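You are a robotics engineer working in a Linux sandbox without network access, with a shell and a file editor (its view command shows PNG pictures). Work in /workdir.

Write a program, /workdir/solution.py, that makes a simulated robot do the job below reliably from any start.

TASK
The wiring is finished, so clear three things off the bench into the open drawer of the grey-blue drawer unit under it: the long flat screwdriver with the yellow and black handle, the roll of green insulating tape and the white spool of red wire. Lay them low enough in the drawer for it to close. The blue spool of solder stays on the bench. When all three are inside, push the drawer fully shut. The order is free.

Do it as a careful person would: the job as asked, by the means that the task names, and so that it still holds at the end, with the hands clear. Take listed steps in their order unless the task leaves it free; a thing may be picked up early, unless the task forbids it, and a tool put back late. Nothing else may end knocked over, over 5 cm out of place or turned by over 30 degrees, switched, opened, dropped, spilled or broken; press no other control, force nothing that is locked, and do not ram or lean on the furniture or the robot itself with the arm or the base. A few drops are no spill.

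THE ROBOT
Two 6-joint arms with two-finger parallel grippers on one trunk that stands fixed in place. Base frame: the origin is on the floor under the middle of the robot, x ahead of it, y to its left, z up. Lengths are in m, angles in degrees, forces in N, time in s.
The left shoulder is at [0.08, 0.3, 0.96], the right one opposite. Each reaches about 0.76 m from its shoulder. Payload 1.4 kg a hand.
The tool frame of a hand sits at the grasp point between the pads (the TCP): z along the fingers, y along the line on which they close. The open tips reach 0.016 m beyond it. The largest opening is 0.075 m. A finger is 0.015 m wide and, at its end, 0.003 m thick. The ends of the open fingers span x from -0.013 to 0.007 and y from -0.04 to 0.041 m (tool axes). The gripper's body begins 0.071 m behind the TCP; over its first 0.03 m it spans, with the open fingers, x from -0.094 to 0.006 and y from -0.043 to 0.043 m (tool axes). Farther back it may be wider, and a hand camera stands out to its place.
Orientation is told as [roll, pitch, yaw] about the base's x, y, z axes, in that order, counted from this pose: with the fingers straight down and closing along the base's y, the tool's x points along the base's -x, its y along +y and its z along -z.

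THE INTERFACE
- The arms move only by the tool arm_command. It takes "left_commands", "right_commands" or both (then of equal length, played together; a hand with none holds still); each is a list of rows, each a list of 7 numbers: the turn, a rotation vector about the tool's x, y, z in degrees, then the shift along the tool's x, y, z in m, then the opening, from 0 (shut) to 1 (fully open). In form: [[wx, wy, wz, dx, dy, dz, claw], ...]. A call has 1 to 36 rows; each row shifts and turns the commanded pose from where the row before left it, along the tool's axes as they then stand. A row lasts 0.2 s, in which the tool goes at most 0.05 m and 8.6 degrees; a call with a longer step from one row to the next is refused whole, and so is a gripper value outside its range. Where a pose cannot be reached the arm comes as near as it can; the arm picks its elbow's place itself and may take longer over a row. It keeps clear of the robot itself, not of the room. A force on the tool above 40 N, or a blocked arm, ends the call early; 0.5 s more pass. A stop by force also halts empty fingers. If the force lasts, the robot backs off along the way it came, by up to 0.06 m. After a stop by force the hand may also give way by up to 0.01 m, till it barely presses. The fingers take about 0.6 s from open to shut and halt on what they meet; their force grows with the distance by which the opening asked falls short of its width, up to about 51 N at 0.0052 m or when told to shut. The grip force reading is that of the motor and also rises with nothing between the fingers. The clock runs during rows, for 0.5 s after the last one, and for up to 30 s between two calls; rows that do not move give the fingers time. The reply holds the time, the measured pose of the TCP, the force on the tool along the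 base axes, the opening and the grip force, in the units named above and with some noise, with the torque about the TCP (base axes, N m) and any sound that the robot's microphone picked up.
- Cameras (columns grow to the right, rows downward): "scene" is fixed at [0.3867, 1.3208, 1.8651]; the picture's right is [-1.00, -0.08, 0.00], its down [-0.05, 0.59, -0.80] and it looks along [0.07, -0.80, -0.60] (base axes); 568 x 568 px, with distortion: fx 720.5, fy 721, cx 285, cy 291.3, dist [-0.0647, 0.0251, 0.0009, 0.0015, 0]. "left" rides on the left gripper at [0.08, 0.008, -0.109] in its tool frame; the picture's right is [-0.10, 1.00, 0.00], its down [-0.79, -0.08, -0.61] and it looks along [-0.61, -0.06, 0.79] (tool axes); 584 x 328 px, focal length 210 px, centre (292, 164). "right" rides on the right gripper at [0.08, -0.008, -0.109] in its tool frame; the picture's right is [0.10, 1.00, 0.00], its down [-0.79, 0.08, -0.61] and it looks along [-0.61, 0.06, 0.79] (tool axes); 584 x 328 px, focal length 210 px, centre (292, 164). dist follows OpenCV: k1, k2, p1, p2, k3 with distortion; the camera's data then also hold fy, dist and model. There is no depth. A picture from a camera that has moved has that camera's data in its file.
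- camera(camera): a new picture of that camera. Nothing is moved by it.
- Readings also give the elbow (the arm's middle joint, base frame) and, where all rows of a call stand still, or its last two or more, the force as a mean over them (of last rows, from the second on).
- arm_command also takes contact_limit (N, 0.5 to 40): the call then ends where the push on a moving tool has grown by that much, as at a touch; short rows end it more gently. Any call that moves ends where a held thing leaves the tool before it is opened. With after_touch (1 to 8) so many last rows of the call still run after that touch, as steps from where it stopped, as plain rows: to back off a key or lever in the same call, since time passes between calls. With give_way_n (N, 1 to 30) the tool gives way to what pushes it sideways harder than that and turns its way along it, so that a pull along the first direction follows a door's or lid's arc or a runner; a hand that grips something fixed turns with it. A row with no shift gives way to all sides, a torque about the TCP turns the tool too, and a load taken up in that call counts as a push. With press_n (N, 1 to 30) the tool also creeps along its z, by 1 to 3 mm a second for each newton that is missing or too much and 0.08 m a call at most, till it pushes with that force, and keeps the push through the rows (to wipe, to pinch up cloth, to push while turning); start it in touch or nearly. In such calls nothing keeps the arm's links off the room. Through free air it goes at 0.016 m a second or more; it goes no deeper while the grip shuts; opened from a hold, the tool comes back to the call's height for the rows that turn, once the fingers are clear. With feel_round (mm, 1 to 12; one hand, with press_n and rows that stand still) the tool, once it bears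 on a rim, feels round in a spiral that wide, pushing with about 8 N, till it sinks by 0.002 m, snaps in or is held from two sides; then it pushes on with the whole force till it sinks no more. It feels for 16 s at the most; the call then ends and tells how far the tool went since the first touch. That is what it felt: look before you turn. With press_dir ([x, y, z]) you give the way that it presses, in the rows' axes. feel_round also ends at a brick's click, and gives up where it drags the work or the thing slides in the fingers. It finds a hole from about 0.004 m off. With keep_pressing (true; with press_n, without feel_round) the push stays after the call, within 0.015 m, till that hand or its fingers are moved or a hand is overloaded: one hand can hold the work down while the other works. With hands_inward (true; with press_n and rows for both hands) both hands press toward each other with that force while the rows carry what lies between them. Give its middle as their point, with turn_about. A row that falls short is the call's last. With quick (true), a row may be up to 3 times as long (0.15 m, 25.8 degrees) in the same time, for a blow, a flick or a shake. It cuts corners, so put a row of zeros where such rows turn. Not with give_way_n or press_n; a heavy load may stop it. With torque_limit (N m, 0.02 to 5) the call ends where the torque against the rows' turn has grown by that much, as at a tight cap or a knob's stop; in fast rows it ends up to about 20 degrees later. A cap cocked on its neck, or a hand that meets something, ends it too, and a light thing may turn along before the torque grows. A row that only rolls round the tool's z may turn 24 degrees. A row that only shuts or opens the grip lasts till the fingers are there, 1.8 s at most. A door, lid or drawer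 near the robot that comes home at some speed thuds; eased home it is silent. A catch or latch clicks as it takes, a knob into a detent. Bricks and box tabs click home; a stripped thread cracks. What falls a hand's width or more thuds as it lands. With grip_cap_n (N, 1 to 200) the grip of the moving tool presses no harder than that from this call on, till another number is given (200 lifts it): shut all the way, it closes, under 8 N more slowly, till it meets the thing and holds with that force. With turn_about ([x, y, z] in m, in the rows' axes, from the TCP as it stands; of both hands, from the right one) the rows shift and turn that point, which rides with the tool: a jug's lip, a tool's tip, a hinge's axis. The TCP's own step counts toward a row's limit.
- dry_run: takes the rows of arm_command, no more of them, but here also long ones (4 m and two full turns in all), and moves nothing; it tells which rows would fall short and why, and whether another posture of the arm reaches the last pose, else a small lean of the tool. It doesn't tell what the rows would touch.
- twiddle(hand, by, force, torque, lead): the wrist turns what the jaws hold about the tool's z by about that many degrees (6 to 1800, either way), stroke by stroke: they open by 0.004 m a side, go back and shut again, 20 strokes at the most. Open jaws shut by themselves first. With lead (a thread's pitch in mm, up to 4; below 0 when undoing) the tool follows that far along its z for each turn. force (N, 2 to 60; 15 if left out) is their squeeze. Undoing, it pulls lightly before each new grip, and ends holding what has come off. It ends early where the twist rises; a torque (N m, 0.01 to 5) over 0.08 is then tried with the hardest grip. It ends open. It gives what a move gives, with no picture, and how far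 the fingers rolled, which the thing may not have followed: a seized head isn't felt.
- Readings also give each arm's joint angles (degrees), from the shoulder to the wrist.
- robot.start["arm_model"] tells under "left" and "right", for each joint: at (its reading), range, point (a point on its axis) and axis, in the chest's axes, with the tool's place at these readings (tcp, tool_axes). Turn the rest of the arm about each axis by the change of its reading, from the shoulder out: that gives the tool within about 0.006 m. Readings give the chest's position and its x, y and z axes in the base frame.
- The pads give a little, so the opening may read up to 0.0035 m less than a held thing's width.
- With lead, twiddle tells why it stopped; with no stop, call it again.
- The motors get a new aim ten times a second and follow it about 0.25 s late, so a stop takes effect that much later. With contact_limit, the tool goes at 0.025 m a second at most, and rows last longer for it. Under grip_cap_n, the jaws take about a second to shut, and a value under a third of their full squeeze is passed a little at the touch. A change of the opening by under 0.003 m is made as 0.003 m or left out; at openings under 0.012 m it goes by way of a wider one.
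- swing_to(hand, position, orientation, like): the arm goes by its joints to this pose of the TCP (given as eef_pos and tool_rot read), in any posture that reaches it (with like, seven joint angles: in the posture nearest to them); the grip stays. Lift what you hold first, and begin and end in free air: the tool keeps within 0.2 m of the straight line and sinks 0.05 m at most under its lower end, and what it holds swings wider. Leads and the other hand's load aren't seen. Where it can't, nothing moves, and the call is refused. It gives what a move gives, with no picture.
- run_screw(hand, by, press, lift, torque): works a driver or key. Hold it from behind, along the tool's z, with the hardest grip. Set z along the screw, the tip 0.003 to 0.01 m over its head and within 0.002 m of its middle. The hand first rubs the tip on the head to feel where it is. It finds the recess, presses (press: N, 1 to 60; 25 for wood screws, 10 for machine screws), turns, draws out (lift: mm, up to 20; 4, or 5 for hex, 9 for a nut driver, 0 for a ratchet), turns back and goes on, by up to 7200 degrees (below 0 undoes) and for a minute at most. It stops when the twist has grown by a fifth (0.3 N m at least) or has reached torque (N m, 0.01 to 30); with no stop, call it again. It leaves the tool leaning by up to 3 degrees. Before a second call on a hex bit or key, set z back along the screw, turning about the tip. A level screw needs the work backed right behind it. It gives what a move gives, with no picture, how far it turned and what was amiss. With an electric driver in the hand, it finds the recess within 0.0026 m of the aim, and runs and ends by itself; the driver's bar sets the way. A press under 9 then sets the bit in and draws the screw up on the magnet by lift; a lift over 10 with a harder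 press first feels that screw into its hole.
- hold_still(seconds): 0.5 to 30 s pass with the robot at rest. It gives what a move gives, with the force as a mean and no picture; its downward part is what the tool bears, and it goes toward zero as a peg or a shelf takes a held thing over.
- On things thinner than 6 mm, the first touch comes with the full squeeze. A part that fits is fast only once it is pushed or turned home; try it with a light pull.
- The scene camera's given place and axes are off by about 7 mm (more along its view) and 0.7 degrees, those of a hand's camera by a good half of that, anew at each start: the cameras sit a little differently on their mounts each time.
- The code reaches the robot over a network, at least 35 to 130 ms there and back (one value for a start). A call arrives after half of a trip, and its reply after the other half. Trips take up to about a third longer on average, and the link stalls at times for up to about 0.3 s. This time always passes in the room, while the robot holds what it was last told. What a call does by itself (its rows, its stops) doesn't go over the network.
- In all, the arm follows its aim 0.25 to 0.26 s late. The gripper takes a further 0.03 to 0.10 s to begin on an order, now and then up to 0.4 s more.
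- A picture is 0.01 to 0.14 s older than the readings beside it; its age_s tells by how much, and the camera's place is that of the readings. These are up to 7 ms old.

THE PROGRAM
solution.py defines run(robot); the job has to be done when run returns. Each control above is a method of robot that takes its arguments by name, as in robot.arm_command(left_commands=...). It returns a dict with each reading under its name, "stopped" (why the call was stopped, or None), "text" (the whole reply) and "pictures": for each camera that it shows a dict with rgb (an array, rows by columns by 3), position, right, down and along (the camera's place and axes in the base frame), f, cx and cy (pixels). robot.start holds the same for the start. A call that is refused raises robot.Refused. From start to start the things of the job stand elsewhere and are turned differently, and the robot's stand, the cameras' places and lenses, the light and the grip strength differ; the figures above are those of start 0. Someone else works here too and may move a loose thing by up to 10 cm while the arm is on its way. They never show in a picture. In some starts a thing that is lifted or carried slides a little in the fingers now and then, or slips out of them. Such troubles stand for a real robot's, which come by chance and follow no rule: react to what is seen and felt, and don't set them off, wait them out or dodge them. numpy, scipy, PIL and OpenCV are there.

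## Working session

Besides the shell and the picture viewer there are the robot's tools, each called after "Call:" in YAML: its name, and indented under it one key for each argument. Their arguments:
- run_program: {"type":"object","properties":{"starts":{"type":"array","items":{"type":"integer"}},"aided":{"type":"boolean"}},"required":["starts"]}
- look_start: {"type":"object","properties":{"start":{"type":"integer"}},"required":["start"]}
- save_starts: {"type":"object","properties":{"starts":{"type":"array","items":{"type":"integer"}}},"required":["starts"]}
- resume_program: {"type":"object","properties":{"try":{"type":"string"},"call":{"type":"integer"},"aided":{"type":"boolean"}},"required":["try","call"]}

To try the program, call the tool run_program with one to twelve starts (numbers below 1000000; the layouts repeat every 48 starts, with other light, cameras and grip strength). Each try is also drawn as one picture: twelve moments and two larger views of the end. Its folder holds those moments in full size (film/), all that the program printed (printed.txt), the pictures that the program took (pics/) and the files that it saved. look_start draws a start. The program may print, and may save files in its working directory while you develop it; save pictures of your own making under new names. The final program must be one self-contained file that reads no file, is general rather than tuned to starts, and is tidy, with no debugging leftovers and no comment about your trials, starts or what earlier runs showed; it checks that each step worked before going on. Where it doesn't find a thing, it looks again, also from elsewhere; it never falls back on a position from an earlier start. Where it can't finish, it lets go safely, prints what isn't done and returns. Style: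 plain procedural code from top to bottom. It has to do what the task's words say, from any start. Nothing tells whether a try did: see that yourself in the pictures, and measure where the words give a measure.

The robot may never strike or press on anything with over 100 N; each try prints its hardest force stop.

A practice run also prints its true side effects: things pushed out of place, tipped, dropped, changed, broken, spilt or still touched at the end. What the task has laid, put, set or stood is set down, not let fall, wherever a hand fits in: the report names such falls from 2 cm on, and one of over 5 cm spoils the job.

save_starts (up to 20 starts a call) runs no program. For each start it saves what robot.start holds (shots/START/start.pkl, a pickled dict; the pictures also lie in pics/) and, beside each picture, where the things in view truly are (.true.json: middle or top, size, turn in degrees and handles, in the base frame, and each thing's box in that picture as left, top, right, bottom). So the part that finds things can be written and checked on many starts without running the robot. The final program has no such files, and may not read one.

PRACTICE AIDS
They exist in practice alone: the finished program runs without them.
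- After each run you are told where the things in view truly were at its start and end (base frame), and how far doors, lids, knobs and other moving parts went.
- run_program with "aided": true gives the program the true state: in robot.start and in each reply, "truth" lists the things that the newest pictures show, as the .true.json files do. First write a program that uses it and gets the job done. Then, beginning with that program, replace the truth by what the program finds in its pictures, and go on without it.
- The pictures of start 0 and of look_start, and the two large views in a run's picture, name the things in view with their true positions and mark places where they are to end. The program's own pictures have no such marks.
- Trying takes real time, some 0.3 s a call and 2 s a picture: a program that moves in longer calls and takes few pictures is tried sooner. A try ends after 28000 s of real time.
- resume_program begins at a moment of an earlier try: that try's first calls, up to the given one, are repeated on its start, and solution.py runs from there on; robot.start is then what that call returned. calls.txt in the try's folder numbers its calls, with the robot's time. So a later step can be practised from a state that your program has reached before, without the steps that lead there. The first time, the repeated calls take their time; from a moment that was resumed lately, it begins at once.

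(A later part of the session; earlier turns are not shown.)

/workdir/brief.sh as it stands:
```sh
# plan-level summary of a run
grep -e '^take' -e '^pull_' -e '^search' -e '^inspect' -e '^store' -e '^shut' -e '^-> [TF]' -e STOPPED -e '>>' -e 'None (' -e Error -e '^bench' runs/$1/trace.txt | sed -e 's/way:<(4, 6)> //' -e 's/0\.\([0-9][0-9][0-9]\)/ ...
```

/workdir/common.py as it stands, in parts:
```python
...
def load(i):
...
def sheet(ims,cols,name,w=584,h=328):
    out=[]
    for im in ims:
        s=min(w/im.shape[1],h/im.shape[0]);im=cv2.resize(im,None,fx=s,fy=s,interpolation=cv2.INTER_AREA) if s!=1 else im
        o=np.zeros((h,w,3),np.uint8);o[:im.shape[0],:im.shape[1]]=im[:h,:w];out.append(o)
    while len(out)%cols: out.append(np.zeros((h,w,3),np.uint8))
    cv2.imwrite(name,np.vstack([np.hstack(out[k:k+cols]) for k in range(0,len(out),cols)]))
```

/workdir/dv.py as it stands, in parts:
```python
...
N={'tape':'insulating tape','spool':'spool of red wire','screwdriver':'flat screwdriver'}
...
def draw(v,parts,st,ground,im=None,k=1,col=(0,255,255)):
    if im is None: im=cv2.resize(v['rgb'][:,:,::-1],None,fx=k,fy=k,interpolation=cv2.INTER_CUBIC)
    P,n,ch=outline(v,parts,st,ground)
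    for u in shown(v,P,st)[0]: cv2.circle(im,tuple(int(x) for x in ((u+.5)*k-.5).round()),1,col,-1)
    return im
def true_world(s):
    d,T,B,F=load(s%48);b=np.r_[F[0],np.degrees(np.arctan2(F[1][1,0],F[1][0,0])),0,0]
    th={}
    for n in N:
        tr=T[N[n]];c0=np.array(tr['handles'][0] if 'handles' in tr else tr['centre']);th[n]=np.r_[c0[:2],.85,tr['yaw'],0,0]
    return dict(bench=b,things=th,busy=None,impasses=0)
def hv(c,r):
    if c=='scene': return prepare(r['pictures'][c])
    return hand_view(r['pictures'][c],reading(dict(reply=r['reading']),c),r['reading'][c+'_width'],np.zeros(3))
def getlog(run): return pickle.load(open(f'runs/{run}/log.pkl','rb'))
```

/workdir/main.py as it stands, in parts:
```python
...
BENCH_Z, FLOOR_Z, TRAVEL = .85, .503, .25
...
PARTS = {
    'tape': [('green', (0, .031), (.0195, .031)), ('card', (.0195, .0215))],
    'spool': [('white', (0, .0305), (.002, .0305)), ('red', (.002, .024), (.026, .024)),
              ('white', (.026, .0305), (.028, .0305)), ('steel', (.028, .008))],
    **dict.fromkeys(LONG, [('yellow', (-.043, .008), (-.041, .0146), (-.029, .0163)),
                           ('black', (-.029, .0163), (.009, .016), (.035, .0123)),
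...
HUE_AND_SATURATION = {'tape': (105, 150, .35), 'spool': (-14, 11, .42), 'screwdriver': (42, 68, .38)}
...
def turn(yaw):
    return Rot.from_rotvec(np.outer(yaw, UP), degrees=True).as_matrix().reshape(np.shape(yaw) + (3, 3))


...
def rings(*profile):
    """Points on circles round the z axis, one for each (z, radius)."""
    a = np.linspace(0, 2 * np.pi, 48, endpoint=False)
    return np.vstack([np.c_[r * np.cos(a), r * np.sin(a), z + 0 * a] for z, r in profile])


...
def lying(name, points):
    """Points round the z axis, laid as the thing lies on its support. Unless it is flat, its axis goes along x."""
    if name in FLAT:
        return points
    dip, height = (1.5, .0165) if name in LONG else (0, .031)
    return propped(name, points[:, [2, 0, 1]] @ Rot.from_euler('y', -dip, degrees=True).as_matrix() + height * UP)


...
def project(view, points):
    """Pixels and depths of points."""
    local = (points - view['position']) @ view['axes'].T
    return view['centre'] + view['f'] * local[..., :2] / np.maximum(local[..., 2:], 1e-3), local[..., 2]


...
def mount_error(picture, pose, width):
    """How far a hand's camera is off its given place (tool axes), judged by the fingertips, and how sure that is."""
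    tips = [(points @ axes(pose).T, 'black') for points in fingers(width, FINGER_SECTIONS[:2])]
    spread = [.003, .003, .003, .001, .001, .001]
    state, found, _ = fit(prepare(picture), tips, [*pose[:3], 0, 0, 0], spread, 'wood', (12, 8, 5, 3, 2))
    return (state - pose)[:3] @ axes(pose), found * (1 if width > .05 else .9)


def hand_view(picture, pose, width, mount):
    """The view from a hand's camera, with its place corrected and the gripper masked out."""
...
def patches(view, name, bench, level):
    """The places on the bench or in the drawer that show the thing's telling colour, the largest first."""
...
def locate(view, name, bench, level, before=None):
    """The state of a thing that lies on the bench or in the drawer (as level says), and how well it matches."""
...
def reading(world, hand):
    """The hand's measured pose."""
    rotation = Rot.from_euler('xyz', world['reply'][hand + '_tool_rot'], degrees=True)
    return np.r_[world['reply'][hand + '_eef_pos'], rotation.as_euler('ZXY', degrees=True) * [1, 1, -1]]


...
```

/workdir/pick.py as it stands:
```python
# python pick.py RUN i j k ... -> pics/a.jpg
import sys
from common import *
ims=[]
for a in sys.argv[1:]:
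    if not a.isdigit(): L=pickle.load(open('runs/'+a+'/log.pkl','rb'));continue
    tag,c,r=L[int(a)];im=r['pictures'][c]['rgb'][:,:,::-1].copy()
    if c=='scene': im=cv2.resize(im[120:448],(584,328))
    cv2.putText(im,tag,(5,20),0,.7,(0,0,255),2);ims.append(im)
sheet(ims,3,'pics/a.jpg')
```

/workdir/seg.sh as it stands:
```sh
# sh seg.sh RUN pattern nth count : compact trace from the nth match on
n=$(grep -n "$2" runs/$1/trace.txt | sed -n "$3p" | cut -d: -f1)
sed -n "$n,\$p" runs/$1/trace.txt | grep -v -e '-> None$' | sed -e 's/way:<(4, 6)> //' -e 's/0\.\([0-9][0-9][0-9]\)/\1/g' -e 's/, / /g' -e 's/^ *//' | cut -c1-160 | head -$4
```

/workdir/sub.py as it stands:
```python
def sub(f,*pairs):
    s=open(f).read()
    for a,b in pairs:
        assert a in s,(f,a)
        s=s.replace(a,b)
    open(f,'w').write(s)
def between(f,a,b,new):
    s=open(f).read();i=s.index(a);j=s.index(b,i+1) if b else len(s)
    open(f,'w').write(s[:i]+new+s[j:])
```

```bash
cd /workdir && for s in 386 409 414; do echo "== $s"; n=$(grep -n "^store screwdriver" runs/045_start$s/trace.txt | head -1 | cut -d: -f1); sed -n "$((n-7)),$((n+9))p" runs/045_start$s/trace.txt | sed -e 's/way:<(4, 6)> //' -e 's/0\.\([0-9][0-9][0-9]\)/\1/g' -e 's/, / /g' -e 's/^ *//' | cut -c1-190; grep -A6 "^lay_again" runs/045_start$s/trace.txt | grep -E "lay_again|best_|inspect|take" | cut -c1-200; done; cat slips.py; python slips.py
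```

```text
== 386
see screwdriver ([627 -241 842 53 2 -2],599) err [-2 -5 -8] -1 tilt22
#35 t61.5 r move [635 -231 848 53 -15 30] off [-7 -4 22] [0 1 0] F[-10 -2 5] w56.4 g1 elb61
#36 picture 13 right
see screwdriver ([627 -240 842 54 2 -2],616) err [-2 -4 -8] -0 tilt22
#37 t62.5 r move [635 -231 855 53 -15 30] off [-2 -3 15] [0 0 0] F[-15 -3 3] w56.4 g0 elb60
#38 t64.6 r move [635 -231 855 53 -15 30] off [4 -1 14] [0 -1 1] F[-2 0 3] w32.8 g29 elb60
-> True
store screwdriver {hold:(012,019) width:032 opening:056 score:029 hand:right grasp:[630 -229 869 54 -15 30] merit:017 form:screwdriver state:[440 -102 503 70 0 -0]}
#39 t66.5 r move [624 -241 936 53 -16 31] off [-4 2 -16] [0 2 -2] F[-6 0 -5] w32.8 g29 elb55
#40 t70.0 r move [395 -094 925 70 -10 30] off [-1 -1 -5] [0 1 -1] F[7 2 0] w32.8 g29 elb110
#41 >> ['heard: thud' 'stopped in row 7 (right hand): the held thing left the tool; the commanded pose is now the measured one']
#41 t72.3 r move [397 -093 766 70 -10 30] off [0 0 0] [0 0 0] F[0 0 0] w0.0 g0 elb126 STOPPED
#42 t74.3 r move [395 -094 925 70 -10 30] off [-2 1 -5] [0 0 0] F[0 -2 -3] w0.0 g0 elb111
#43 t77.7 r move [624 -241 936 53 -16 31] off [-2 3 2] [0 0 0] F[-13 -1 -3] w0.0 g0 elb56
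#44 t78.9 r move [599 -254 955 53 -16 31] off [5 3 -4] [0 0 0] F[12 2 2] w55.9 g0 elb61
#45 picture 14 right
-> None
lay_again screwdriver
  best_storing screwdriver -> {hold:(0.090,0.011) width:0.006 opening:0.030 score:0.028 hand:left grasp:[0.398 -0.007 0.514 -106 5 25] merit:0.012 way:<(4, 6)> form:screwdriver state:[0.485 -0.182 0.5
  take screwdriver {hold:(0.090,0.011) width:0.006 opening:0.030 score:0.028 hand:left grasp:[0.398 -0.007 0.514 -106 5 25] merit:0.012 way:<(4, 6)> form:screwdriver state:[0.485 -0.182 0.503 -270 0 -
== 409
#40 picture 13 left
see screwdriver ([585 118 856 283 -1 -0],633) err [1 -5 6] -3 tilt157
#41 t77.8 l move [588 107 867 -77 15 30] off [4 2 17] [0 1 1] F[4 -1 6] w55.9 g0 elb64
#42 picture 14 left
see screwdriver ([585 118 856 283 -1 -1],634) err [1 -5 6] -3 tilt157
#43 t79.8 l move [588 107 867 -77 15 30] off [1 1 14] [0 1 1] F[-2 1 3] w31.5 g35 elb65
-> True
store screwdriver {hold:(012,019) width:032 opening:056 score:029 hand:left grasp:[588 116 869 -79 15 30] merit:017 form:screwdriver state:[437 -007 503 -70 0 0]}
#44 t81.8 l move [578 121 948 -76 16 31] off [-4 0 -18] [0 -2 -1] F[0 0 -4] w31.5 g35 elb59
#45 t84.9 l move [392 -016 925 -70 10 30] off [-2 5 -11] [0 -1 -2] F[-1 1 -2] w31.5 g36 elb94
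#46 >> ['heard: thud' 'stopped in row 5 (left hand): the held thing left the tool; the commanded pose is now the measured one']
#46 t87.3 l move [394 -017 815 -70 10 31] off [0 0 0] [0 0 0] F[-1 0 0] w0.0 g45 elb107 STOPPED
#47 t89.9 l move [392 -016 925 -70 10 30] off [-1 1 -8] [0 0 -1] F[2 0 -3] w0.0 g46 elb94
#48 t93.0 l move [578 121 948 -76 16 31] off [1 0 4] [0 1 0] F[-9 3 -2] w0.0 g45 elb59
#49 t94.2 l move [561 143 967 -76 16 31] off [1 -2 -4] [0 0 0] F[7 -2 2] w55.6 g0 elb64
#50 picture 15 left
-> None
lay_again screwdriver
  best_storing screwdriver -> {hold:(0.012,0.019) width:0.032 opening:0.056 score:0.033 hand:left grasp:[0.419 -0.009 0.522 -73 5 15] merit:0.020 way:<(4, 6)> form:screwdriver state:[0.422 -0.007 0.50
  take screwdriver {hold:(0.012,0.019) width:0.032 opening:0.056 score:0.033 hand:left grasp:[0.419 -0.009 0.522 -73 5 15] merit:0.020 way:<(4, 6)> form:screwdriver state:[0.422 -0.007 0.503 -60 0 0]}
== 414
see screwdriver ([669 -196 859 -140 -5 5],642) err [3 7 9] -3 tilt22
#32 t53.5 r move [658 -201 865 40 -15 40] off [3 -10 22] [-1 -1 1] F[8 -1 8] w56.0 g0 elb63
#33 picture 12 right
see screwdriver ([670 -195 859 -140 -5 5],637) err [4 8 9] -3 tilt22
#34 t54.5 r move [658 -201 873 40 -15 40] off [2 -10 16] [-1 -1 1] F[2 -2 4] w56.0 g0 elb63
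#35 t56.1 r move [658 -201 873 40 -15 40] off [2 -4 13] [-1 -1 1] F[2 -1 3] w31.9 g33 elb64
-> True
store screwdriver {hold:(012,019) width:032 opening:056 score:026 hand:right grasp:[666 -221 869 38 -15 40] merit:015 form:screwdriver state:[540 -233 503 -240 0 -0]}
#36 t58.0 r move [641 -212 949 39 -16 41] off [-4 1 -16] [0 1 -2] F[3 0 -3] w31.9 g33 elb63
#37 t62.9 r move [480 -219 925 -60 30 40] off [-1 -2 -9] [0 -2 -1] F[0 -2 -2] w31.9 g33 elb119
#38 t66.1 r move [480 -219 615 -60 30 40] off [-4 -1 -1] [0 -1 0] F[-2 0 5] w31.9 g33 elb121
#39 t68.1 r move [532 -219 563 -60 30 40] off [-1 1 3] [0 0 0] F[-3 0 4] w31.9 g33 elb101
set_down right 032 [532 -219 522 -60 30 40] [-000 020 -000 0 0 0]
#40 t69.1 r move [532 -219 554 -60 30 40] off [-3 0 -1] [0 -1 0] F[-3 0 3] w31.9 g33 elb99
#41 t69.9 r move [532 -219 549 -60 30 40] off [-2 -1 0] [0 -1 0] F[-2 0 3] w31.9 g34 elb98
#42 t70.7 r move [532 -219 544 -60 30 40] off [-2 0 0] [0 -1 0] F[-3 0 2] w31.9 g33 elb97
#43 t71.4 r move [532 -219 539 -60 30 40] off [1 1 3] [0 0 0] F[-4 -1 6] w31.9 g33 elb96
lay_again screwdriver
  best_storing screwdriver -> {hold:(0.042,0.018) width:0.026 opening:0.044 score:0.026 hand:right grasp:[0.530 -0.211 0.521 -62 20 15] merit:0.008 way:<(4, 6)> form:screwdriver state:[0.479 -0.113 0.
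  take screwdriver {hold:(0.042,0.018) width:0.026 opening:0.044 score:0.026 hand:right grasp:[0.530 -0.211 0.521 -62 20 15] merit:0.008 way:<(4, 6)> form:screwdriver state:[0.479 -0.113 0.503 -60 0 0
lay_again screwdriver
  best_storing screwdriver -> {hold:(0.042,0.018) width:0.026 opening:0.044 score:0.020 hand:right grasp:[0.535 -0.187 0.521 115 -20 0] merit:0.006 way:<(4, 6)> form:screwdriver state:[0.450 -0.174 0.
  take screwdriver {hold:(0.042,0.018) width:0.026 opening:0.044 score:0.020 hand:right grasp:[0.535 -0.187 0.521 115 -20 0] merit:0.006 way:<(4, 6)> form:screwdriver state:[0.450 -0.174 0.503 50 0 -0
import glob,re
n=0
for f in sorted(glob.glob('runs/*/trace.txt')):
    T=open(f).read().split('\n')
    if any('FORCED' in l for l in T): continue
    n+=1;cur=''
    for i,l in enumerate(T):
        if l.strip().startswith(('store','draw_nearer')): cur=l.strip()[:24]
        if '>>' in l and ('left the' in l or 'slip' in l or 'leaves' in l):
            print(f.split('/')[1],cur,'|',l.strip()[:110],'|',T[i+1].strip()[:70])
print(n,'runs')
013_start1 store screwdriver {score | #52 >> ['stopped in row 8 (left hand): the held thing left the tool; the commanded pose is now the measured on | #52 t69.8 l move [0.595 0.418 0.927 -40 9 29] off [0, 0, 0] [0, 0, 0] 
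015_start9 store screwdriver {score | #97 >> ['stopped in row 8 (right hand): the held thing left the tool; the commanded pose is now the measured o | #97 t143.2 r move [0.566 -0.138 0.932 82 -15 24] off [0, 0, 0] [0, 0, 
016_start70 store tape {score:0.038  | #22 >> ['stopped in row 7 (left hand): the held thing left the tool; the commanded pose is now the measured on | #22 t39.5 l move [0.556 0.070 0.935 -21 -0 35] off [0, 0, 0] [0, 0, 0]
016_start70 store spool {score:0.036 | #70 >> ['heard: thud', 'stopped in row 8 (right hand): the held thing left the tool; the commanded pose is now | #70 t114.5 r move [0.476 -0.183 0.921 59 0 34] off [0, 0, 0] [0, 0, 0]
016_start73 store screwdriver {score | #118 >> ['stopped in row 8 (right hand): the held thing left the tool; the commanded pose is now the measured  | #118 t203.7 r move [0.608 -0.219 0.938 75 -21 25] off [0, 0, 0] [0, 0,
017_start108 store tape {score:0.042  | #24 >> ['stopped in row 7 (left hand): the held thing left the tool; the commanded pose is now the measured on | #24 t39.7 l move [0.552 0.299 0.927 1 0 30] off [0, 0, 0] [0, 0, 0] F[
017_start108 store screwdriver {score | #90 >> ['stopped in row 7 (left hand): the held thing left the tool; the commanded pose is now the measured on | #90 t146.1 l move [0.613 0.025 0.932 -44 15 41] off [0, 0, 0] [0, 0, 0
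017_start135 store screwdriver {score | #118 >> ['stopped in row 7 (left hand): the held thing left the tool; the commanded pose is now the measured o | #118 t188.4 l move [0.497 0.056 0.930 1 -1 29] off [0, 0, 0] [0, 0, 0]
019_start70 store spool {score:0.031 | #67 >> ['heard: thud', 'stopped in row 12 (right hand): the held thing left the tool; the commanded pose is no | #67 t112.3 r move [0.406 -0.177 0.922 89 0 40] off [0, 0, 0] [0, 0, 0]
022_start198 store tape {score:0.040  | #28 >> ['stopped in row 7 (left hand): the held thing left the tool; the commanded pose is now the measured on | #28 t49.7 l move [0.296 0.552 0.934 50 0 25] off [0, 0, 0] [0, 0, 0] F
022_start198 store tape {score:0.040  | #40 >> ['stopped in row 6 (left hand): the held thing left the tool; the commanded pose is now the measured on | #40 t64.8 l move [0.291 0.542 0.917 50 0 24] off [0, 0, 0] [0, 0, 0] F
022_start198 store screwdriver {score | #102 >> ['stopped in row 6 (left hand): the held thing left the tool; the commanded pose is now the measured o | #102 t153.0 l move [0.486 0.529 0.917 -37 10 10] off [0, 0, 0] [0, 0, 
022_start219 store tape {score:0.035  | #56 >> ['stopped in row 7 (left hand): the held thing left the tool; the commanded pose is now the measured on | #56 t95.7 l move [0.591 0.170 0.934 -10 0 29] off [0, 0, 0] [0, 0, 0] 
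027_start287 store screwdriver {score | #127 >> ['heard: thud', 'stopped in row 13 (left hand): the held thing left the tool; the commanded pose is no | #127 t209.2 l move [0.414 0.074 0.923 -81 30 20] off [0, 0, 0] [0, 0, 
030_start311 store spool {score:0.030 | #47 >> ['heard: thud', 'stopped in row 15 (right hand): the held thing left the tool; the commanded pose is no | #47 t87.3 r move [0.402 -0.216 0.926 86 -0 40] off [0, 0, 0] [0, 0, 0]
030_start311 store screwdriver {score | #117 >> ['stopped in row 7 (left hand): the held thing left the tool; the commanded pose is now the measured o | #117 t227.2 l move [0.577 0.132 0.931 -44 11 30] off [0, 0, 0] [0, 0, 
031_start339 store spool {score:0.035 | #83 >> ['stopped in row 7 (right hand): the held thing left the tool; the commanded pose is now the measured o | #83 t143.6 r move [0.593 -0.182 0.923 10 -0 30] off [0, 0, 0] [0, 0, 0
037_start543 store screwdriver proppe | #49 >> ['stopped in row 5 (left hand): the held thing left the tool; the commanded pose is now the measured on | #49 t203.4 l move [0.353 0.065 0.585 -71 15 15] off [0, 0, 0] [0, 0, 0
045_start386 store screwdriver {hold: | #41 >> ['heard: thud', 'stopped in row 7 (right hand): the held thing left the tool; the commanded pose is now | #41 t72.3 r move [0.397 -0.093 0.766 70 -10 30] off [0, 0, 0] [0, 0, 0
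045_start386 store spool {hold:(0,0.0 | #133 >> ['stopped in row 7 (right hand): the held thing left the tool; the commanded pose is now the measured  | #133 t230.9 r move [0.553 -0.140 0.928 20 0 25] off [0, 0, 0] [0, 0, 0
045_start409 store screwdriver {hold: | #46 >> ['heard: thud', 'stopped in row 5 (left hand): the held thing left the tool; the commanded pose is now  | #46 t87.3 l move [0.394 -0.017 0.815 -70 10 31] off [0, 0, 0] [0, 0, 0
120 runs
```

```bash
cd /workdir && sh seg.sh 045_start414 "^  set_down" 1 112 | cut -c1-150 | awk 'NR>4' | grep -v -E "^#[0-9]+ t.* move .* (925|990|1\.[0-9]+) "
```

```text
#43 t71.4 r move [532 -219 539 -60 30 40] off [1 1 3] [0 0 0] F[-4 -1 6] w31.9 g33 elb96
#44 t72.2 r move [532 -219 534 -60 30 40] off [2 0 8] [0 0 0] F[-6 -1 8] w31.9 g33 elb95
#45 t73.0 r move [532 -219 541 -60 30 40] off [3 1 2] [0 0 0] F[3 2 -4] w31.9 g34 elb95
#46 t74.0 r move [532 -219 541 -60 30 40] off [6 2 5] [1 1 0] F[1 1 0] w45.9 g0 elb95
#47 t75.8 r move [523 -213 591 -60 30 40] off [-1 -1 -6] [0 -1 0] F[3 0 -4] w45.9 g0 elb106
#48 picture 13 right
#49 t77.3 r move [480 -219 615 -60 30 40] off [-3 0 -7] [0 -1 -1] F[1 -1 -6] w45.9 g0 elb120
#50 picture 14 right
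inspect screwdriver [0.54 -233 503]
#53 t85.3 r move [447 -179 707 -30 0 25] off [5 0 4] [0 1 1] F[-2 -1 3] w0.0 g37 elb110
#54 picture 15 right
search screwdriver
park 
#57 picture 16 scene
inspect screwdriver [728 -0.07 0.85]
#59 picture 17 right
inspect screwdriver [725 0.21 0.85]
park 
#61 t106.8 l move [614 240 991 -15 0 40] off [-1 2 1] [0 0 1] F[-11 2 -4] w0.0 g43 elb57
#62 picture 18 left
inspect screwdriver [731 -0.33 0.85]
park 
#64 t116.4 r move [620 -300 991 -15 0 40] off [-1 -3 1] [0 0 0] F[-12 -1 -4] w0.0 g37 elb53
#65 picture 19 right
inspect screwdriver [0.51 -213 503]
#67 t121.3 r move [445 -175 669 -30 0 25] off [0 -1 3] [0 0 0] F[-4 -3 4] w0.0 g38 elb109
#68 picture 20 right
inspect screwdriver [508 -053 503]
park 
#72 t135.3 l move [455 000 669 -45 0 25] off [-1 2 2] [0 0 0] F[-3 1 3] w0.0 g44 elb86
#73 picture 21 left
see screwdriver ([550 -249 502 118 0 0],883) err [4 -20 -1] -0
see screwdriver ([550 -249 502 118 0 0],883) err [4 -20 -1] -0
-> screwdriver
lay_again screwdriver
best_storing screwdriver -> {hold:(042,018) width:026 opening:044 score:026 hand:right grasp:[530 -211 521 -62 20 15] merit:008 form:screwdriver state
take screwdriver {hold:(042,018) width:026 opening:044 score:026 hand:right grasp:[530 -211 521 -62 20 15] merit:008 form:screwdriver state:[479 -113 
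park 
#77 t154.4 r move [497 -205 614 -62 20 15] off [1 1 0] [0 0 0] F[-4 -2 3] w44.0 g0 elb105
#78 picture 22 right
see screwdriver ([553 -225 507 115 2 3],738) err [7 4 4] -3
-> False
lay_again screwdriver
best_storing screwdriver -> {hold:(042,018) width:026 opening:044 score:020 hand:right grasp:[535 -187 521 115 -20 0] merit:006 form:screwdriver state
take screwdriver {hold:(042,018) width:026 opening:044 score:020 hand:right grasp:[535 -187 521 115 -20 0] merit:006 form:screwdriver state:[450 -174 
#81 t172.3 r move [510 -199 616 115 -20 0] off [1 3 6] [0 0 0] F[-4 -1 5] w44.0 g0 elb102
#82 picture 23 right
see screwdriver ([549 -225 507 113 1 2],786) err [3 4 4] -5
#83 t174.4 r move [521 -194 551 113 -20 0] off [1 1 3] [0 0 0] F[-3 -1 4] w44.0 g0 elb90
#84 picture 24 right
see screwdriver ([544 -226 508 112 3 1],815) err [-2 3 5] -6
#85 t175.8 r move [526 -189 523 112 -20 0] off [5 -2 11] [0 0 0] F[-5 -2 6] w44.0 g0 elb82
#86 picture 25 right
see screwdriver ([542 -228 507 112 3 1],766) err [-4 1 4] -6
#87 t176.7 r move [522 -187 514 112 -20 0] off [9 -1 18] [0 0 -1] F[-8 -3 16] w44.2 g1 elb81
#88 picture 26 right
see screwdriver ([542 -227 506 112 3 1],741) err [-5 2 3] -6
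#89 t177.7 r move [522 -187 517 112 -20 0] off [9 -1 15] [0 0 -1] F[-3 0 10] w44.2 g0 elb81
#90 t179.0 r move [522 -187 517 112 -20 0] off [11 -1 14] [0 0 -1] F[-3 -1 8] w26.6 g30 elb81
-> True
store screwdriver {hold:(042,018) width:026 opening:044 score:020 hand:right grasp:[535 -187 521 115 -20 0] merit:006 form:screwdriver state:[450 -174
#91 t181.6 r move [507 -197 626 112 -20 -1] off [-4 -2 -7] [0 1 0] F[3 2 -4] w26.6 g30 elb103
#93 t187.4 r move [449 -142 924 50 -20 5] off [-1 -1 -2] [0 0 0] F[1 -1 0] w26.6 g30 elb80
#94 t190.6 r move [449 -142 614 50 -20 5] off [-2 1 -1] [0 1 0] F[-4 -2 2] w26.6 g30 elb90
#95 t192.2 r move [476 -142 562 50 -20 5] off [1 1 2] [0 0 0] F[-6 -2 3] w26.6 g30 elb76
set_down right 026 [476 -142 521 50 -20 5] [000 -020 000 0 0 0]
#96 t193.2 r move [476 -142 553 50 -20 5] off [1 1 2] [0 0 0] F[-4 -2 2] w26.6 g30 elb74
#97 t193.9 r move [476 -142 548 50 -20 5] off [0 1 2] [0 0 0] F[-5 -2 5] w26.6 g30 elb73
#98 t194.8 r move [476 -142 543 50 -20 5] off [0 0 2] [0 0 0] F[-7 -3 6] w26.6 g30 elb72
#99 t195.6 r move [476 -142 538 50 -20 5] off [0 1 1] [0 0 0] F[-4 -3 3] w26.6 g30 elb71
#100 t196.4 r move [476 -142 533 50 -20 5] off [-1 1 1] [0 0 0] F[-5 -2 4] w26.6 g30 elb70
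#101 t197.2 r move [476 -142 528 50 -20 5] off [0 1 1] [0 0 0] F[-5 -3 3] w26.6 g30 elb69
#102 t198.0 r move [476 -142 523 50 -20 5] off [-1 1 4] [0 0 0] F[-4 -2 5] w26.6 g30 elb68
#103 t198.7 r move [476 -142 518 50 -20 5] off [-1 1 8] [0 0 -1] F[-6 -3 9] w26.6 g30 elb67
#104 t199.5 r move [476 -142 525 50 -20 5] off [0 1 2] [0 0 -1] F[3 3 0] w26.6 g30 elb67
#105 t200.5 r move [476 -142 525 50 -20 5] off [4 0 4] [0 -1 0] F[3 4 -1] w39.5 g0 elb68
#106 t202.3 r move [472 -140 579 50 -20 5] off [-1 -5 -4] [0 0 -1] F[4 1 -3] w39.8 g0 elb78
#107 picture 27 right
#108 t203.6 r move [449 -142 614 50 -20 5] off [-3 -4 -4] [0 0 -1] F[4 1 -4] w39.8 g0 elb90
#109 picture 28 right
see screwdriver ([456 -172 506 50 -0 1],804) err [-4 12 3] -4 tilt22
see screwdriver ([459 -172 507 50 -0 1],868) err [-1 12 4] -4 tilt22
best_storing tape -> None (0.0s)
best_storing spool -> None (0.0s)
plan_pull tape -> {score:-220 hand:left first:[764 283 876 89 -60 0] last:[639 320 876 89 -60 0]} (0.5s)
pull_nearer tape {score:-220 hand:left first:[764 283 876 89 -60 0] last:[639 320 876 89 -60 0]}
park 
#112 t217.8 l move [694 285 946 89 -60 0] off [-1 1 -3] [-1 0 0] F[-10 -1 0] w0.0 g43 elb84
#113 picture 29 left
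```

```bash
cd /workdir && python pick.py 045_start414 13 14 15 20 21 22; python - <<'E'
import os;os.chdir('/workdir')
exec(open('dv.py').read())
L=getlog('045_start414')
for i in (13,14,15,20,21):
    t,c,r=L[i]
    for x in r['truth']:
        if 'screwdriver' in x['name']: print(t,{k:v for k,v in x.items() if k not in('name','size')})
E
```

```text
13 store screwdriver {'centre': [0.518, -0.175, 0.518], 'yaw': 118.0, 'tilt': 0, 'foot_top_z': [0.503, 0.533], 'handles': [[0.546, -0.229, 0.517]]}
14 store screwdriver {'centre': [0.518, -0.175, 0.518], 'yaw': 118.0, 'tilt': 0, 'foot_top_z': [0.503, 0.533], 'handles': [[0.546, -0.229, 0.517]]}
15 inspect screwdriver {'centre': [0.518, -0.175, 0.518], 'yaw': 118.0, 'tilt': 0, 'foot_top_z': [0.503, 0.533], 'handles': [[0.546, -0.229, 0.517]]}
20 inspect screwdriver {'centre': [0.518, -0.175, 0.518], 'yaw': 118.0, 'tilt': 0, 'foot_top_z': [0.503, 0.533], 'handles': [[0.546, -0.229, 0.517]]}
21 inspect screwdriver {'centre': [0.518, -0.175, 0.518], 'yaw': 118.0, 'tilt': 0, 'foot_top_z': [0.503, 0.533], 'handles': [[0.546, -0.229, 0.517]]}
```

View /workdir/pics/a.jpg

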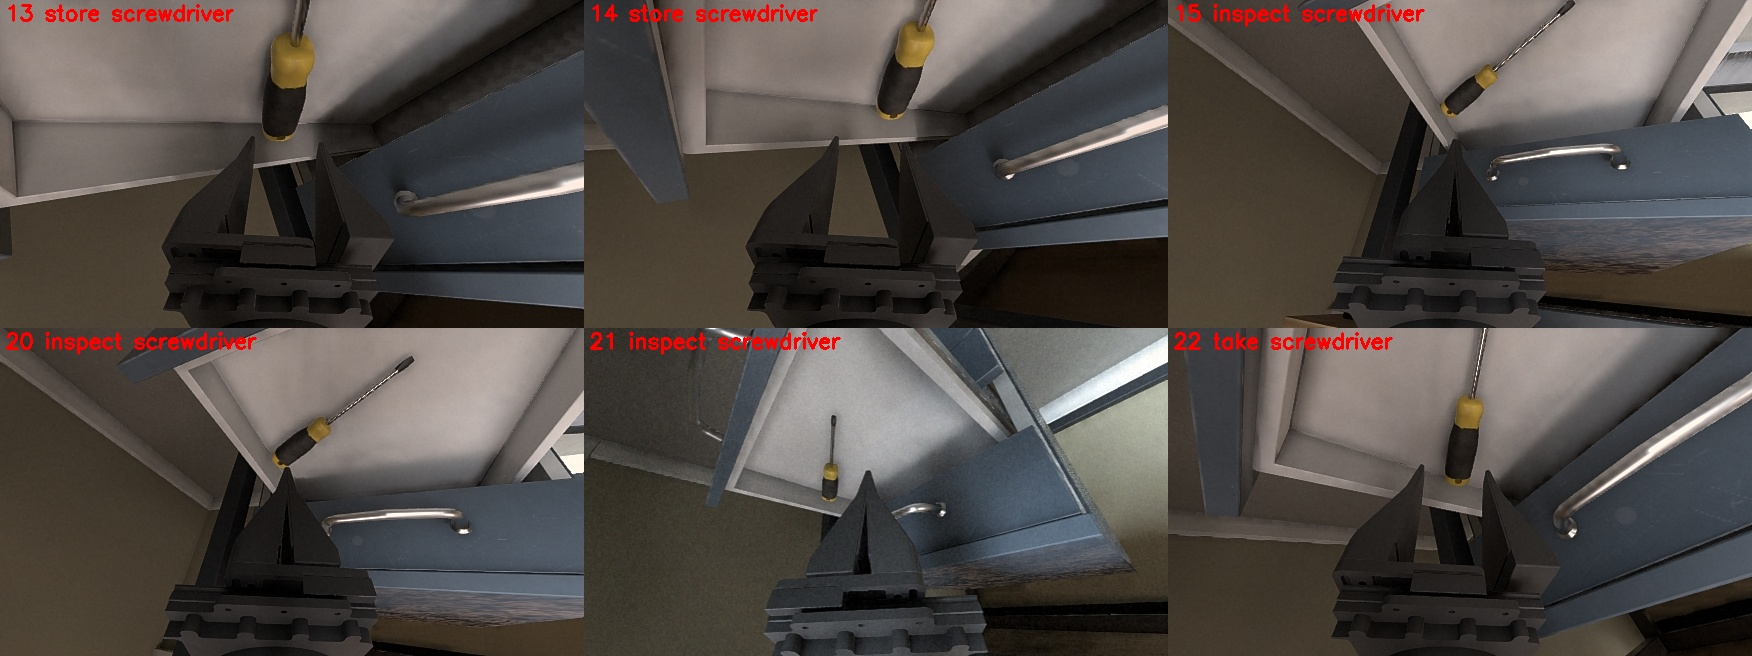

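```bash
cd /workdir && grep ^bench runs/045_start414/trace.txt; cat > t66.py <<'E'
from dv import *
L=getlog('045_start414');b=np.array([.329,-.135,0,1,0,0]);before=np.array([.54,-.233,.503,-240,0,0])
ims=[]
for i in (13,14,15,20,22):
    t,c,r=L[i];p=reading(dict(reply=r['reading']),c)
    print(i,mount_error(r['pictures'][c],p,r['reading'][c+'_width']))
    v=hand_view(r['pictures'][c],p,r['reading'][c+'_width'],np.array([-.006,-.004,.005]))
    print('  patches',patches(v,'screwdriver',b,FLOOR_Z).round(3).tolist())
    for bf in (before,None):
        st,f=locate(v,'screwdriver',b,FLOOR_Z,bf);print('  ',None if st is None else st.round(3),f)
    parts=[(lying('screwdriver', rings(*profile)), colour) for colour, *profile in PARTS['screwdriver']]
    im=draw(v,parts,before,'pale');st,f=locate(v,'screwdriver',b,FLOOR_Z,before)
    if st is not None: im=draw(v,parts,st,'pale',im,col=(0,0,255))
    ims.append(im)
    h,s,val=cv2.split(cv2.cvtColor(np.float32(cv2.GaussianBlur(v['rgb'],(0,0),.7)),cv2.COLOR_RGB2HSV));m=(s>.55)&(val>80)&(h>20)&(h<70);print('  hue',np.percentile(h[m],[5,50,95]),m.sum())
sheet(ims,3,'pics/a.jpg')
E
python t66.py
```

```text
bench [0.329 -0.135 0.000 1 0 0] mount {left:([-0.004, -0.005, 0.001],0.656) right:([-0.006, -0.004, 0.005],0.659)}
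13 (array([-0.00142347, -0.00232111, -0.00078859]), np.float32(0.24161024))
  patches []
   [   0.563   -0.248    0.505 -231.383    2.312    2.291] 0.17402941
   None 0
  hue [38.91891861 40.45454788 41.59090805] 1895
14 (array([-0.00178348, -0.00235676,  0.00057066]), np.float32(0.2607649))
  patches []
   [   0.568   -0.245    0.505 -235.765    2.044    3.075] 0.25753233
   None 0
  hue [39.09091187 40.90909195 41.89222412] 1333
15 (array([ 0.00306457, -0.00038759,  0.00141316]), np.float32(0.11729615))
  patches []
   [ 5.47000e-01 -2.33000e-01  5.03000e-01 -2.49312e+02 -2.31000e-01
  2.01000e-01] 0.10549335
   None 0
  hue [38.78787994 40.21276474 41.12359619] 357
20 (array([-0.00479928, -0.00357046, -0.00259202]), np.float32(0.27377602))
  patches []
   [ 5.46000e-01 -2.32000e-01  5.03000e-01 -2.44179e+02  6.50000e-02
  3.31000e-01] 0.07749695
   None 0
  hue [38.66666794 40.         41.09589005] 381
22 (array([-0.00535452, -0.00363763,  0.00553017]), np.float32(0.4081803))
  patches []
   [ 5.50000e-01 -2.26000e-01  5.05000e-01 -2.37455e+02  2.79400e+00
  2.72700e+00] 0.27782673
   None 0
  hue [39.06713409 40.43478394 41.57802658] 797
```

View /workdir/pics/a.jpg

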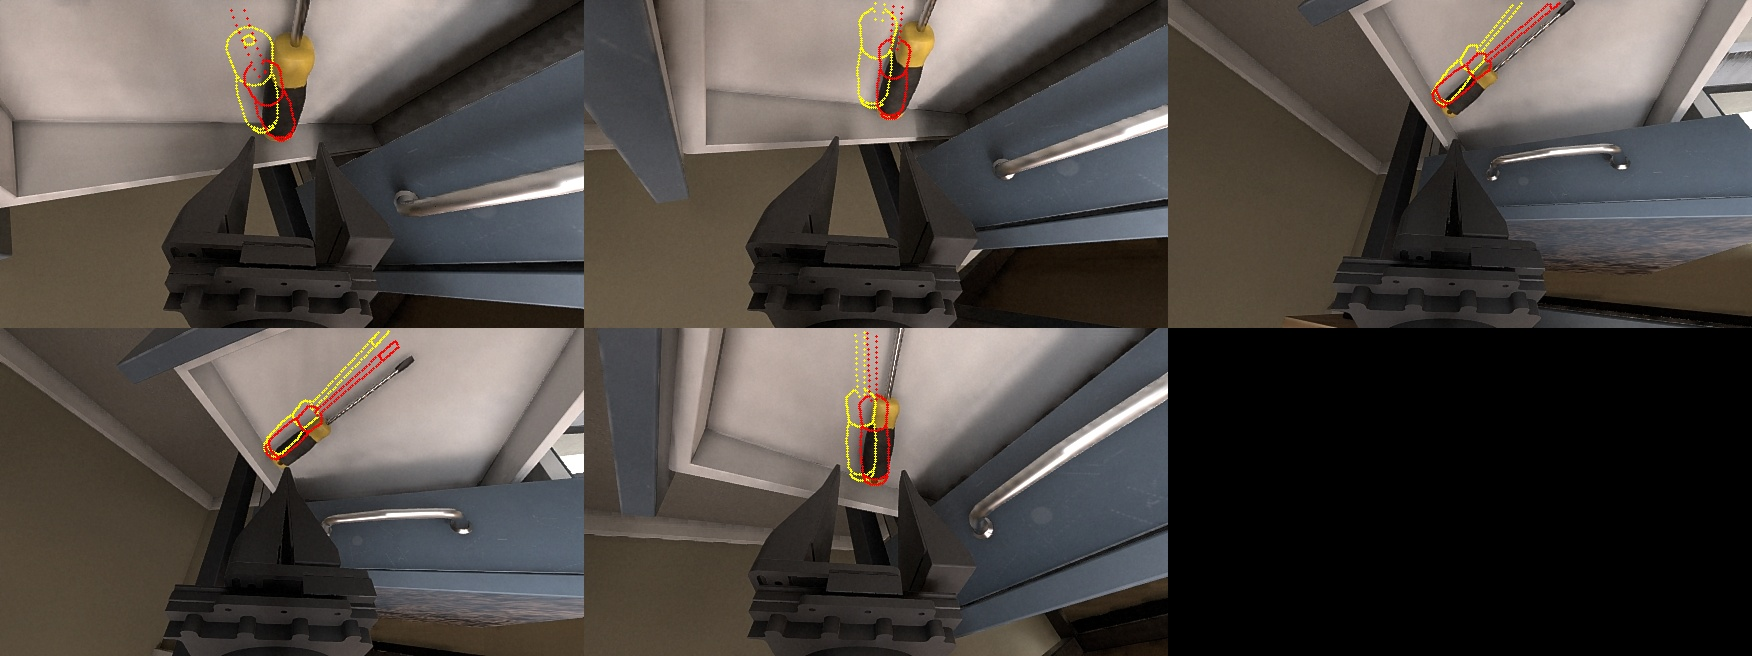

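```bash
cd /workdir && cat > t67.py <<'E'
from dv import *
import sys
rows=[]
runs=[r for r in sorted(glob.glob('runs/*/log.pkl'))]
seen=set()
for f in runs[::-1]:
    s=int(f.split('start')[1].split('/')[0])
    if s in seen: continue
    try: L=pickle.load(open(f,'rb'))
    except Exception: continue
    if len(L)<12: continue
    seen.add(s)
    for k,(t,c,r) in enumerate(L):
        if not r.get('truth'): continue
        try: v=hv(c,r)
        except Exception: continue
        H,S,V=cv2.split(cv2.cvtColor(np.float32(cv2.GaussianBlur(v['rgb'],(0,0),.7)),cv2.COLOR_RGB2HSV))
        for n in N:
            x=next((x for x in r['truth'] if x['name']==N[n]),None)
            if not x or 'box' not in x: continue
            l,tp,ri,b=[int(q) for q in x['box']];sl=np.s_[max(tp-2,0):b+3,max(l-2,0):ri+3]
            h,sa,va=H[sl],S[sl],V[sl];h=(h+60)%360-60
            m={'tape':(h>70)&(h<190)&(sa>.2),'spool':(h>-40)&(h<16)&(sa>.4),'screwdriver':(h>30)&(h<85)&(sa>.48)}[n]&(sa*va>15)&(v['hidden'][sl]==0)
            if m.sum()<8: continue
            top=sa[m]*va[m]>=np.percentile(sa[m]*va[m],50)
            rows.append((n,s,k,c,x['centre'][2]<.7,np.median(h[m][top]),np.median(sa[m][top]),np.median((sa*va)[m][top]),m.sum()))
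        if c!='scene' or True:
            m=(H>10)&(H<60)&(S>.12)&(V>110)
            if m.sum()>15000: rows.append(('wood',s,k,c,False,np.percentile(H[m],90),np.percentile(S[m],95),np.median(H[m]),m.sum()))
pickle.dump(rows,open('hues.pkl','wb'));print(len(seen),'starts')
for n in list(N)+['wood']:
    for inside in (False,True):
        for cam in ('scene','hand'):
            a=np.array([r[5:8] for r in rows if r[0]==n and r[4]==inside and (r[3]=='scene')==(cam=='scene')])
            if len(a): print(n,'drawer' if inside else 'bench',cam,len(a),'hue',np.percentile(a[:,0],[0,1,5,50,95,99,100]).round(),'sat',np.percentile(a[:,1],[0,1,50,99,100]).round(2),'chroma',np.percentile(a[:,2],[0,1,50]).round())
E
python t67.py
```

```text
111 starts
wood bench scene 159 hue [26. 28. 29. 37. 55. 56. 57.] sat [0.19 0.19 0.25 0.36 0.38] chroma [24. 25. 33.]
wood bench hand 2689 hue [22. 26. 30. 39. 56. 58. 58.] sat [0.14 0.17 0.26 0.59 0.67] chroma [20. 22. 32.]
```

```bash
cd /workdir && python - <<'E'
import os;os.chdir('/workdir')
exec(open('dv.py').read())
L=getlog('045_start414');print(L[13][2]['truth'][:2]);print(L[13][2]['pictures']['right'].keys())
E
```

```text
[{'name': 'flat screwdriver', 'centre': [0.518, -0.175, 0.518], 'size': [0.214, 0.034, 0.031], 'yaw': 118.0, 'tilt': 0, 'foot_top_z': [0.503, 0.533], 'handles': [[0.546, -0.229, 0.517]]}, {'name': 'second drawer inside', 'top': [0.6, -0.12, 0.503], 'size': [0.331, 0.406], 'yaw': -90.0}]
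dict_keys(['position', 'right', 'down', 'along', 'f', 'cx', 'cy', 'age_s', 'rgb'])
```

```bash
cd /workdir && python - <<'E'
from sub import *
sub('t67.py',("""            if not x or 'box' not in x: continue
            l,tp,ri,b=[int(q) for q in x['box']];""","""            if not x: continue
            cc=np.array(x['handles'][0] if 'handles' in x else x['centre'])
            u,dd=project(v,cc[None]);u=u[0];dd=dd[0]
            if dd<.06 or not(0<u[0]<v['rgb'].shape[1] and 0<u[1]<v['rgb'].shape[0]): continue
            rad=v['f'][0]*((.06 if 'handles' in x else .04)/dd+(.01 if c=='scene' else .06))
            l,tp,ri,b=[int(q) for q in (*(u-rad),*(u+rad))];"""))
E
python t67.py
```

```text
111 starts
tape bench scene 120 hue [110. 111. 113. 123. 132. 134. 135.] sat [0.37 0.37 0.46 0.53 0.53] chroma [39. 42. 59.]
tape bench hand 982 hue [ 84. 102. 111. 127. 133. 135. 137.] sat [0.29 0.37 0.52 0.61 0.64] chroma [19. 38. 70.]
tape drawer scene 36 hue [ 92.  97. 106. 125. 135. 136. 136.] sat [0.31 0.31 0.35 0.44 0.44] chroma [24. 24. 30.]
tape drawer hand 658 hue [102. 108. 113. 128. 137. 140. 142.] sat [0.23 0.27 0.45 0.58 0.62] chroma [15. 21. 38.]
spool bench scene 115 hue [-4. -4. -3.  1.  4.  5.  8.] sat [0.47 0.49 0.6  0.67 0.69] chroma [30. 35. 79.]
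spool bench hand 1138 hue [-4. -3. -2.  1.  4.  6. 12.] sat [0.43 0.5  0.65 0.76 0.78] chroma [24. 38. 97.]
spool drawer scene 15 hue [-4. -3. -3.  4. 11. 11. 11.] sat [0.48 0.48 0.56 0.64 0.64] chroma [18. 18. 28.]
spool drawer hand 602 hue [-6. -3. -1.  3.  7. 10. 13.] sat [0.43 0.47 0.65 0.8  0.86] chroma [16. 16. 33.]
screwdriver bench scene 127 hue [41. 44. 46. 50. 55. 57. 57.] sat [0.49 0.49 0.55 0.64 0.65] chroma [ 80.  86. 117.]
screwdriver bench hand 1549 hue [31. 41. 45. 52. 56. 58. 63.] sat [0.49 0.5  0.56 0.67 0.72] chroma [ 51.  77. 124.]
screwdriver drawer scene 26 hue [41. 41. 41. 49. 56. 56. 57.] sat [0.49 0.49 0.55 0.61 0.61] chroma [31. 31. 76.]
screwdriver drawer hand 444 hue [39. 40. 43. 50. 56. 58. 63.] sat [0.5  0.51 0.59 0.69 0.73] chroma [18. 44. 98.]
wood bench scene 159 hue [26. 28. 29. 37. 55. 56. 57.] sat [0.19 0.19 0.25 0.36 0.38] chroma [24. 25. 33.]
wood bench hand 2689 hue [22. 26. 30. 39. 56. 58. 58.] sat [0.14 0.17 0.26 0.59 0.67] chroma [20. 22. 32.]
```

```bash
cd /workdir && cat > t68.py <<'E'
from dv import *
import sys
from collections import defaultdict
C={'screwdriver':[(42,68,.38),(38,68,.40),(36,70,.42),(34,70,.44),(32,70,.47),(36,70,.38)],
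   'tape':[(105,150,.35),(98,155,.30),(95,155,.26),(90,160,.22)],
   'spool':[(-14,11,.42),(-14,13,.42),(-16,14,.40),(-16,11,.36)]}
res=defaultdict(list);seen=set()
for f in sorted(glob.glob('runs/*/log.pkl'))[::-1]:
    s=int(f.split('start')[1].split('/')[0])
    if s in seen or s%2!=int(sys.argv[1]): continue
    try: L=pickle.load(open(f,'rb'))
    except Exception: continue
    if len(L)<12: continue
    seen.add(s);b=true_world(s)['bench']
    for k,(t,c,r) in enumerate(L):
        if not r.get('truth'): continue
        try: v=hv(c,r)
        except Exception: continue
        for n in N:
            x=next((x for x in r['truth'] if x['name']==N[n]),None)
            if not x or not(.5<x['centre'][2]<.54 or .85<x['centre'][2]<.89): continue
            cc=np.array(x['handles'][0] if 'handles' in x else x['centre']);level=FLOOR_Z if cc[2]<.7 else BENCH_Z
            tg=np.array([cc+a*turn(x['yaw'])[:,0] for a in (-.038,.047)]) if 'handles' in x else cc[None]
            u,dd=project(v,tg)
            if not ((u>8).all(1)&(u<np.array(v['rgb'].shape[1::-1])-8).all(1)&(dd>.06)).any() or dd.min()>(9 if c=='scene' else .5): continue
            o=[]
            for w in C[n]:
                HUE_AND_SATURATION[n]=w;P=patches(v,n,b,level)
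                ok=len(P) and np.linalg.norm(P[:,None,:2]-tg[:,:2],axis=2).min()<.03+(.0 if c=='scene' else .08*dd.min())+(.01 if n!='screwdriver' else 0)
                o.append((bool(ok),len(P)))
            res[n,level,c=='scene'].append((o,f,k))
pickle.dump(dict(res),open(f'hu{sys.argv[1]}.pkl','wb'))
E
OMP_NUM_THREADS=1 python t68.py 0 & OMP_NUM_THREADS=1 python t68.py 1; wait; python - <<'E'
import pickle,numpy as np
a,b=[pickle.load(open(f'/workdir/hu{i}.pkl','rb')) for i in (0,1)]
for k in sorted(a):
    r=np.array([x[0] for x in a[k]+b.get(k,[])]);print(k,len(r),'miss',(r[:,:,0]==0).sum(0),'patches',r[:,:,1].mean(0).round(1),'lost vs first',((r[:,:,0]==0)&(r[:,:1,0]==1)).sum(0))
E
```

```text
('screwdriver', 0.503, False) 472 miss [64 50 50 48 47 50] patches [1.7 1.7 1.7 1.7 1.7 1.8] lost vs first [0 0 0 0 0 0]
('screwdriver', 0.503, True) 21 miss [6 8 8 8 8 8] patches [1.7 1.5 1.4 1.2 1.1 1.2] lost vs first [0 2 2 2 2 2]
('screwdriver', 0.85, False) 1737 miss [280 275 278 282 291 267] patches [2.7 2.5 2.4 2.4 2.4 2.6] lost vs first [ 0  9 18 25 37  5]
('screwdriver', 0.85, True) 130 miss [17 17 17 17 15 17] patches [4.  4.1 4.  3.8 3.7 4.3] lost vs first [0 1 1 1 2 1]
('spool', 0.503, False) 729 miss [306 306 304 302] patches [0.7 0.7 0.7 0.7] lost vs first [0 0 0 0]
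('spool', 0.503, True) 41 miss [31 31 31 31] patches [0.3 0.3 0.2 0.2] lost vs first [0 0 0 0]
('spool', 0.85, False) 1059 miss [174 173 174 172] patches [1. 1. 1. 1.] lost vs first [0 0 1 0]
('spool', 0.85, True) 122 miss [26 26 26 25] patches [0.9 0.9 0.9 0.9] lost vs first [0 0 0 0]
('tape', 0.503, False) 689 miss [112  96  95  95] patches [1.  0.9 0.9 0.9] lost vs first [0 1 3 3]
('tape', 0.503, True) 38 miss [4 4 4 5] patches [1.5 1.2 1.2 1.1] lost vs first [0 0 0 1]
('tape', 0.85, False) 889 miss [82 81 79 79] patches [1. 1. 1. 1.] lost vs first [0 4 4 4]
('tape', 0.85, True) 124 miss [15 11  5  5] patches [1. 1. 1. 1.] lost vs first [0 0 0 0]
```

```bash
cd /workdir && cat > t69.py <<'E'
from dv import *
import sys
OLD={'tape': (105, 150, .35), 'spool': (-14, 11, .42), 'screwdriver': (42, 68, .38)}
NEW={'tape': (96, 155, .27), 'spool': (-16, 13, .39), 'screwdriver': (36, 70, .38)}
seen=set();cnt=Counter();t0=time.time()
for f in sorted(glob.glob('runs/*/log.pkl'))[::-1]:
    s=int(f.split('start')[1].split('/')[0])
    if s in seen or s%2!=int(sys.argv[1]) or time.time()-t0>520: continue
    try: L=pickle.load(open(f,'rb'))
    except Exception: continue
    if len(L)<12: continue
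    seen.add(s);b=true_world(s)['bench']
    for k,(t,c,r) in enumerate(L):
        if not r.get('truth'): continue
        v=hv(c,r)
        for n in N:
          for level in (BENCH_Z,FLOOR_Z):
            if level==FLOOR_Z and c=='scene': continue
            P=[]
            for w in (OLD,NEW): HUE_AND_SATURATION[n]=w[n];P.append(patches(v,n,b,level))
            if len(P[0])==len(P[1]) and (not len(P[0]) or np.linalg.norm(P[0][:,None]-P[1],axis=2).min(0).max()<.006): continue
            if len(P[0]) and len(P[1]) and n=='screwdriver' and (k+s)%3: continue
            x=next((x for x in r['truth'] if x['name']==N[n]),None);o=[]
            for w in (OLD,NEW):
                HUE_AND_SATURATION[n]=w[n];st,fo=locate(v,n,b,level)
                if fo<.55-(.09 if level==FLOOR_Z else 0): o.append('none');continue
                cc=x and np.array(x['handles'][0] if 'handles' in x else x['centre'])
                good=x and abs(cc[2]-level)<.1 and np.linalg.norm(st[:2]-cc[:2])<.06
                o.append('good' if good else 'held' if x and x['foot_top_z'][0]>level+.01 and x['foot_top_z'][0]<level+.2 else 'FALSE')
            cnt[n,level,*o]+=1
            if o[0]!=o[1] and (o[0]=='good' or o[1]=='FALSE'): print(f[5:-8],k,t[3:20],c,n,level,o,round(fo,2),flush=True)
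print(len(seen),'starts')
for k in sorted(cnt):
    if k[2]!=k[3] or k[2]=='FALSE': print(k,cnt[k])
E
OMP_NUM_THREADS=1 python t69.py 0 > m0.txt 2>&1 & OMP_NUM_THREADS=1 python t69.py 1 > m1.txt 2>&1; wait; cat m0.txt m1.txt
```

```text
042_start412 20 take screwdriver right screwdriver 0.85 ['good', 'none'] 0.45
040_start168 8 tore spool right tape 0.85 ['good', 'none'] 0.23
017_start64 27 take screwdriver right tape 0.503 ['good', 'none'] 0.06
015_start10 44 take screwdriver left screwdriver 0.85 ['good', 'none'] 0.52
55 starts
('screwdriver', 0.503, 'none', 'good') 13
('screwdriver', 0.85, 'FALSE', 'FALSE') 2
('screwdriver', 0.85, 'good', 'none') 2
('screwdriver', 0.85, 'none', 'good') 4
('spool', 0.503, 'none', 'good') 1
('spool', 0.85, 'FALSE', 'FALSE') 1
('tape', 0.503, 'good', 'none') 1
('tape', 0.503, 'none', 'good') 11
('tape', 0.85, 'FALSE', 'FALSE') 9
('tape', 0.85, 'FALSE', 'good') 1
('tape', 0.85, 'good', 'none') 1
045_start399 8 ake screwdriver right tape 0.85 ['good', 'none'] 0.5
042_start393 18 take screwdriver right screwdriver 0.85 ['good', 'none'] 0.17
042_start393 22 take screwdriver right tape 0.503 ['good', 'none'] 0.06
042_start393 23 take screwdriver right tape 0.503 ['good', 'none'] 0.04
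039_start173 33 store spool right tape 0.503 ['good', 'none'] 0.43
031_start351 13 take screwdriver right tape 0.85 ['good', 'none'] 0.5
030_start313 17 take spool right screwdriver 0.85 ['good', 'none'] 0.5
016_start57 18 take screwdriver right screwdriver 0.85 ['good', 'none'] 0.23
015_start9 27 take screwdriver right screwdriver 0.85 ['good', 'none'] 0.42
015_start9 41 store screwdriver right tape 0.503 ['good', 'none'] 0.44
015_start47 25 take spool right screwdriver 0.85 ['good', 'none'] 0.54
56 starts
('screwdriver', 0.503, 'none', 'good') 4
('screwdriver', 0.85, 'FALSE', 'FALSE') 3
('screwdriver', 0.85, 'FALSE', 'none') 1
('screwdriver', 0.85, 'good', 'none') 5
('screwdriver', 0.85, 'none', 'good') 4
('tape', 0.503, 'FALSE', 'FALSE') 1
('tape', 0.503, 'good', 'none') 4
('tape', 0.503, 'none', 'good') 5
('tape', 0.85, 'FALSE', 'FALSE') 1
('tape', 0.85, 'good', 'none') 2
```

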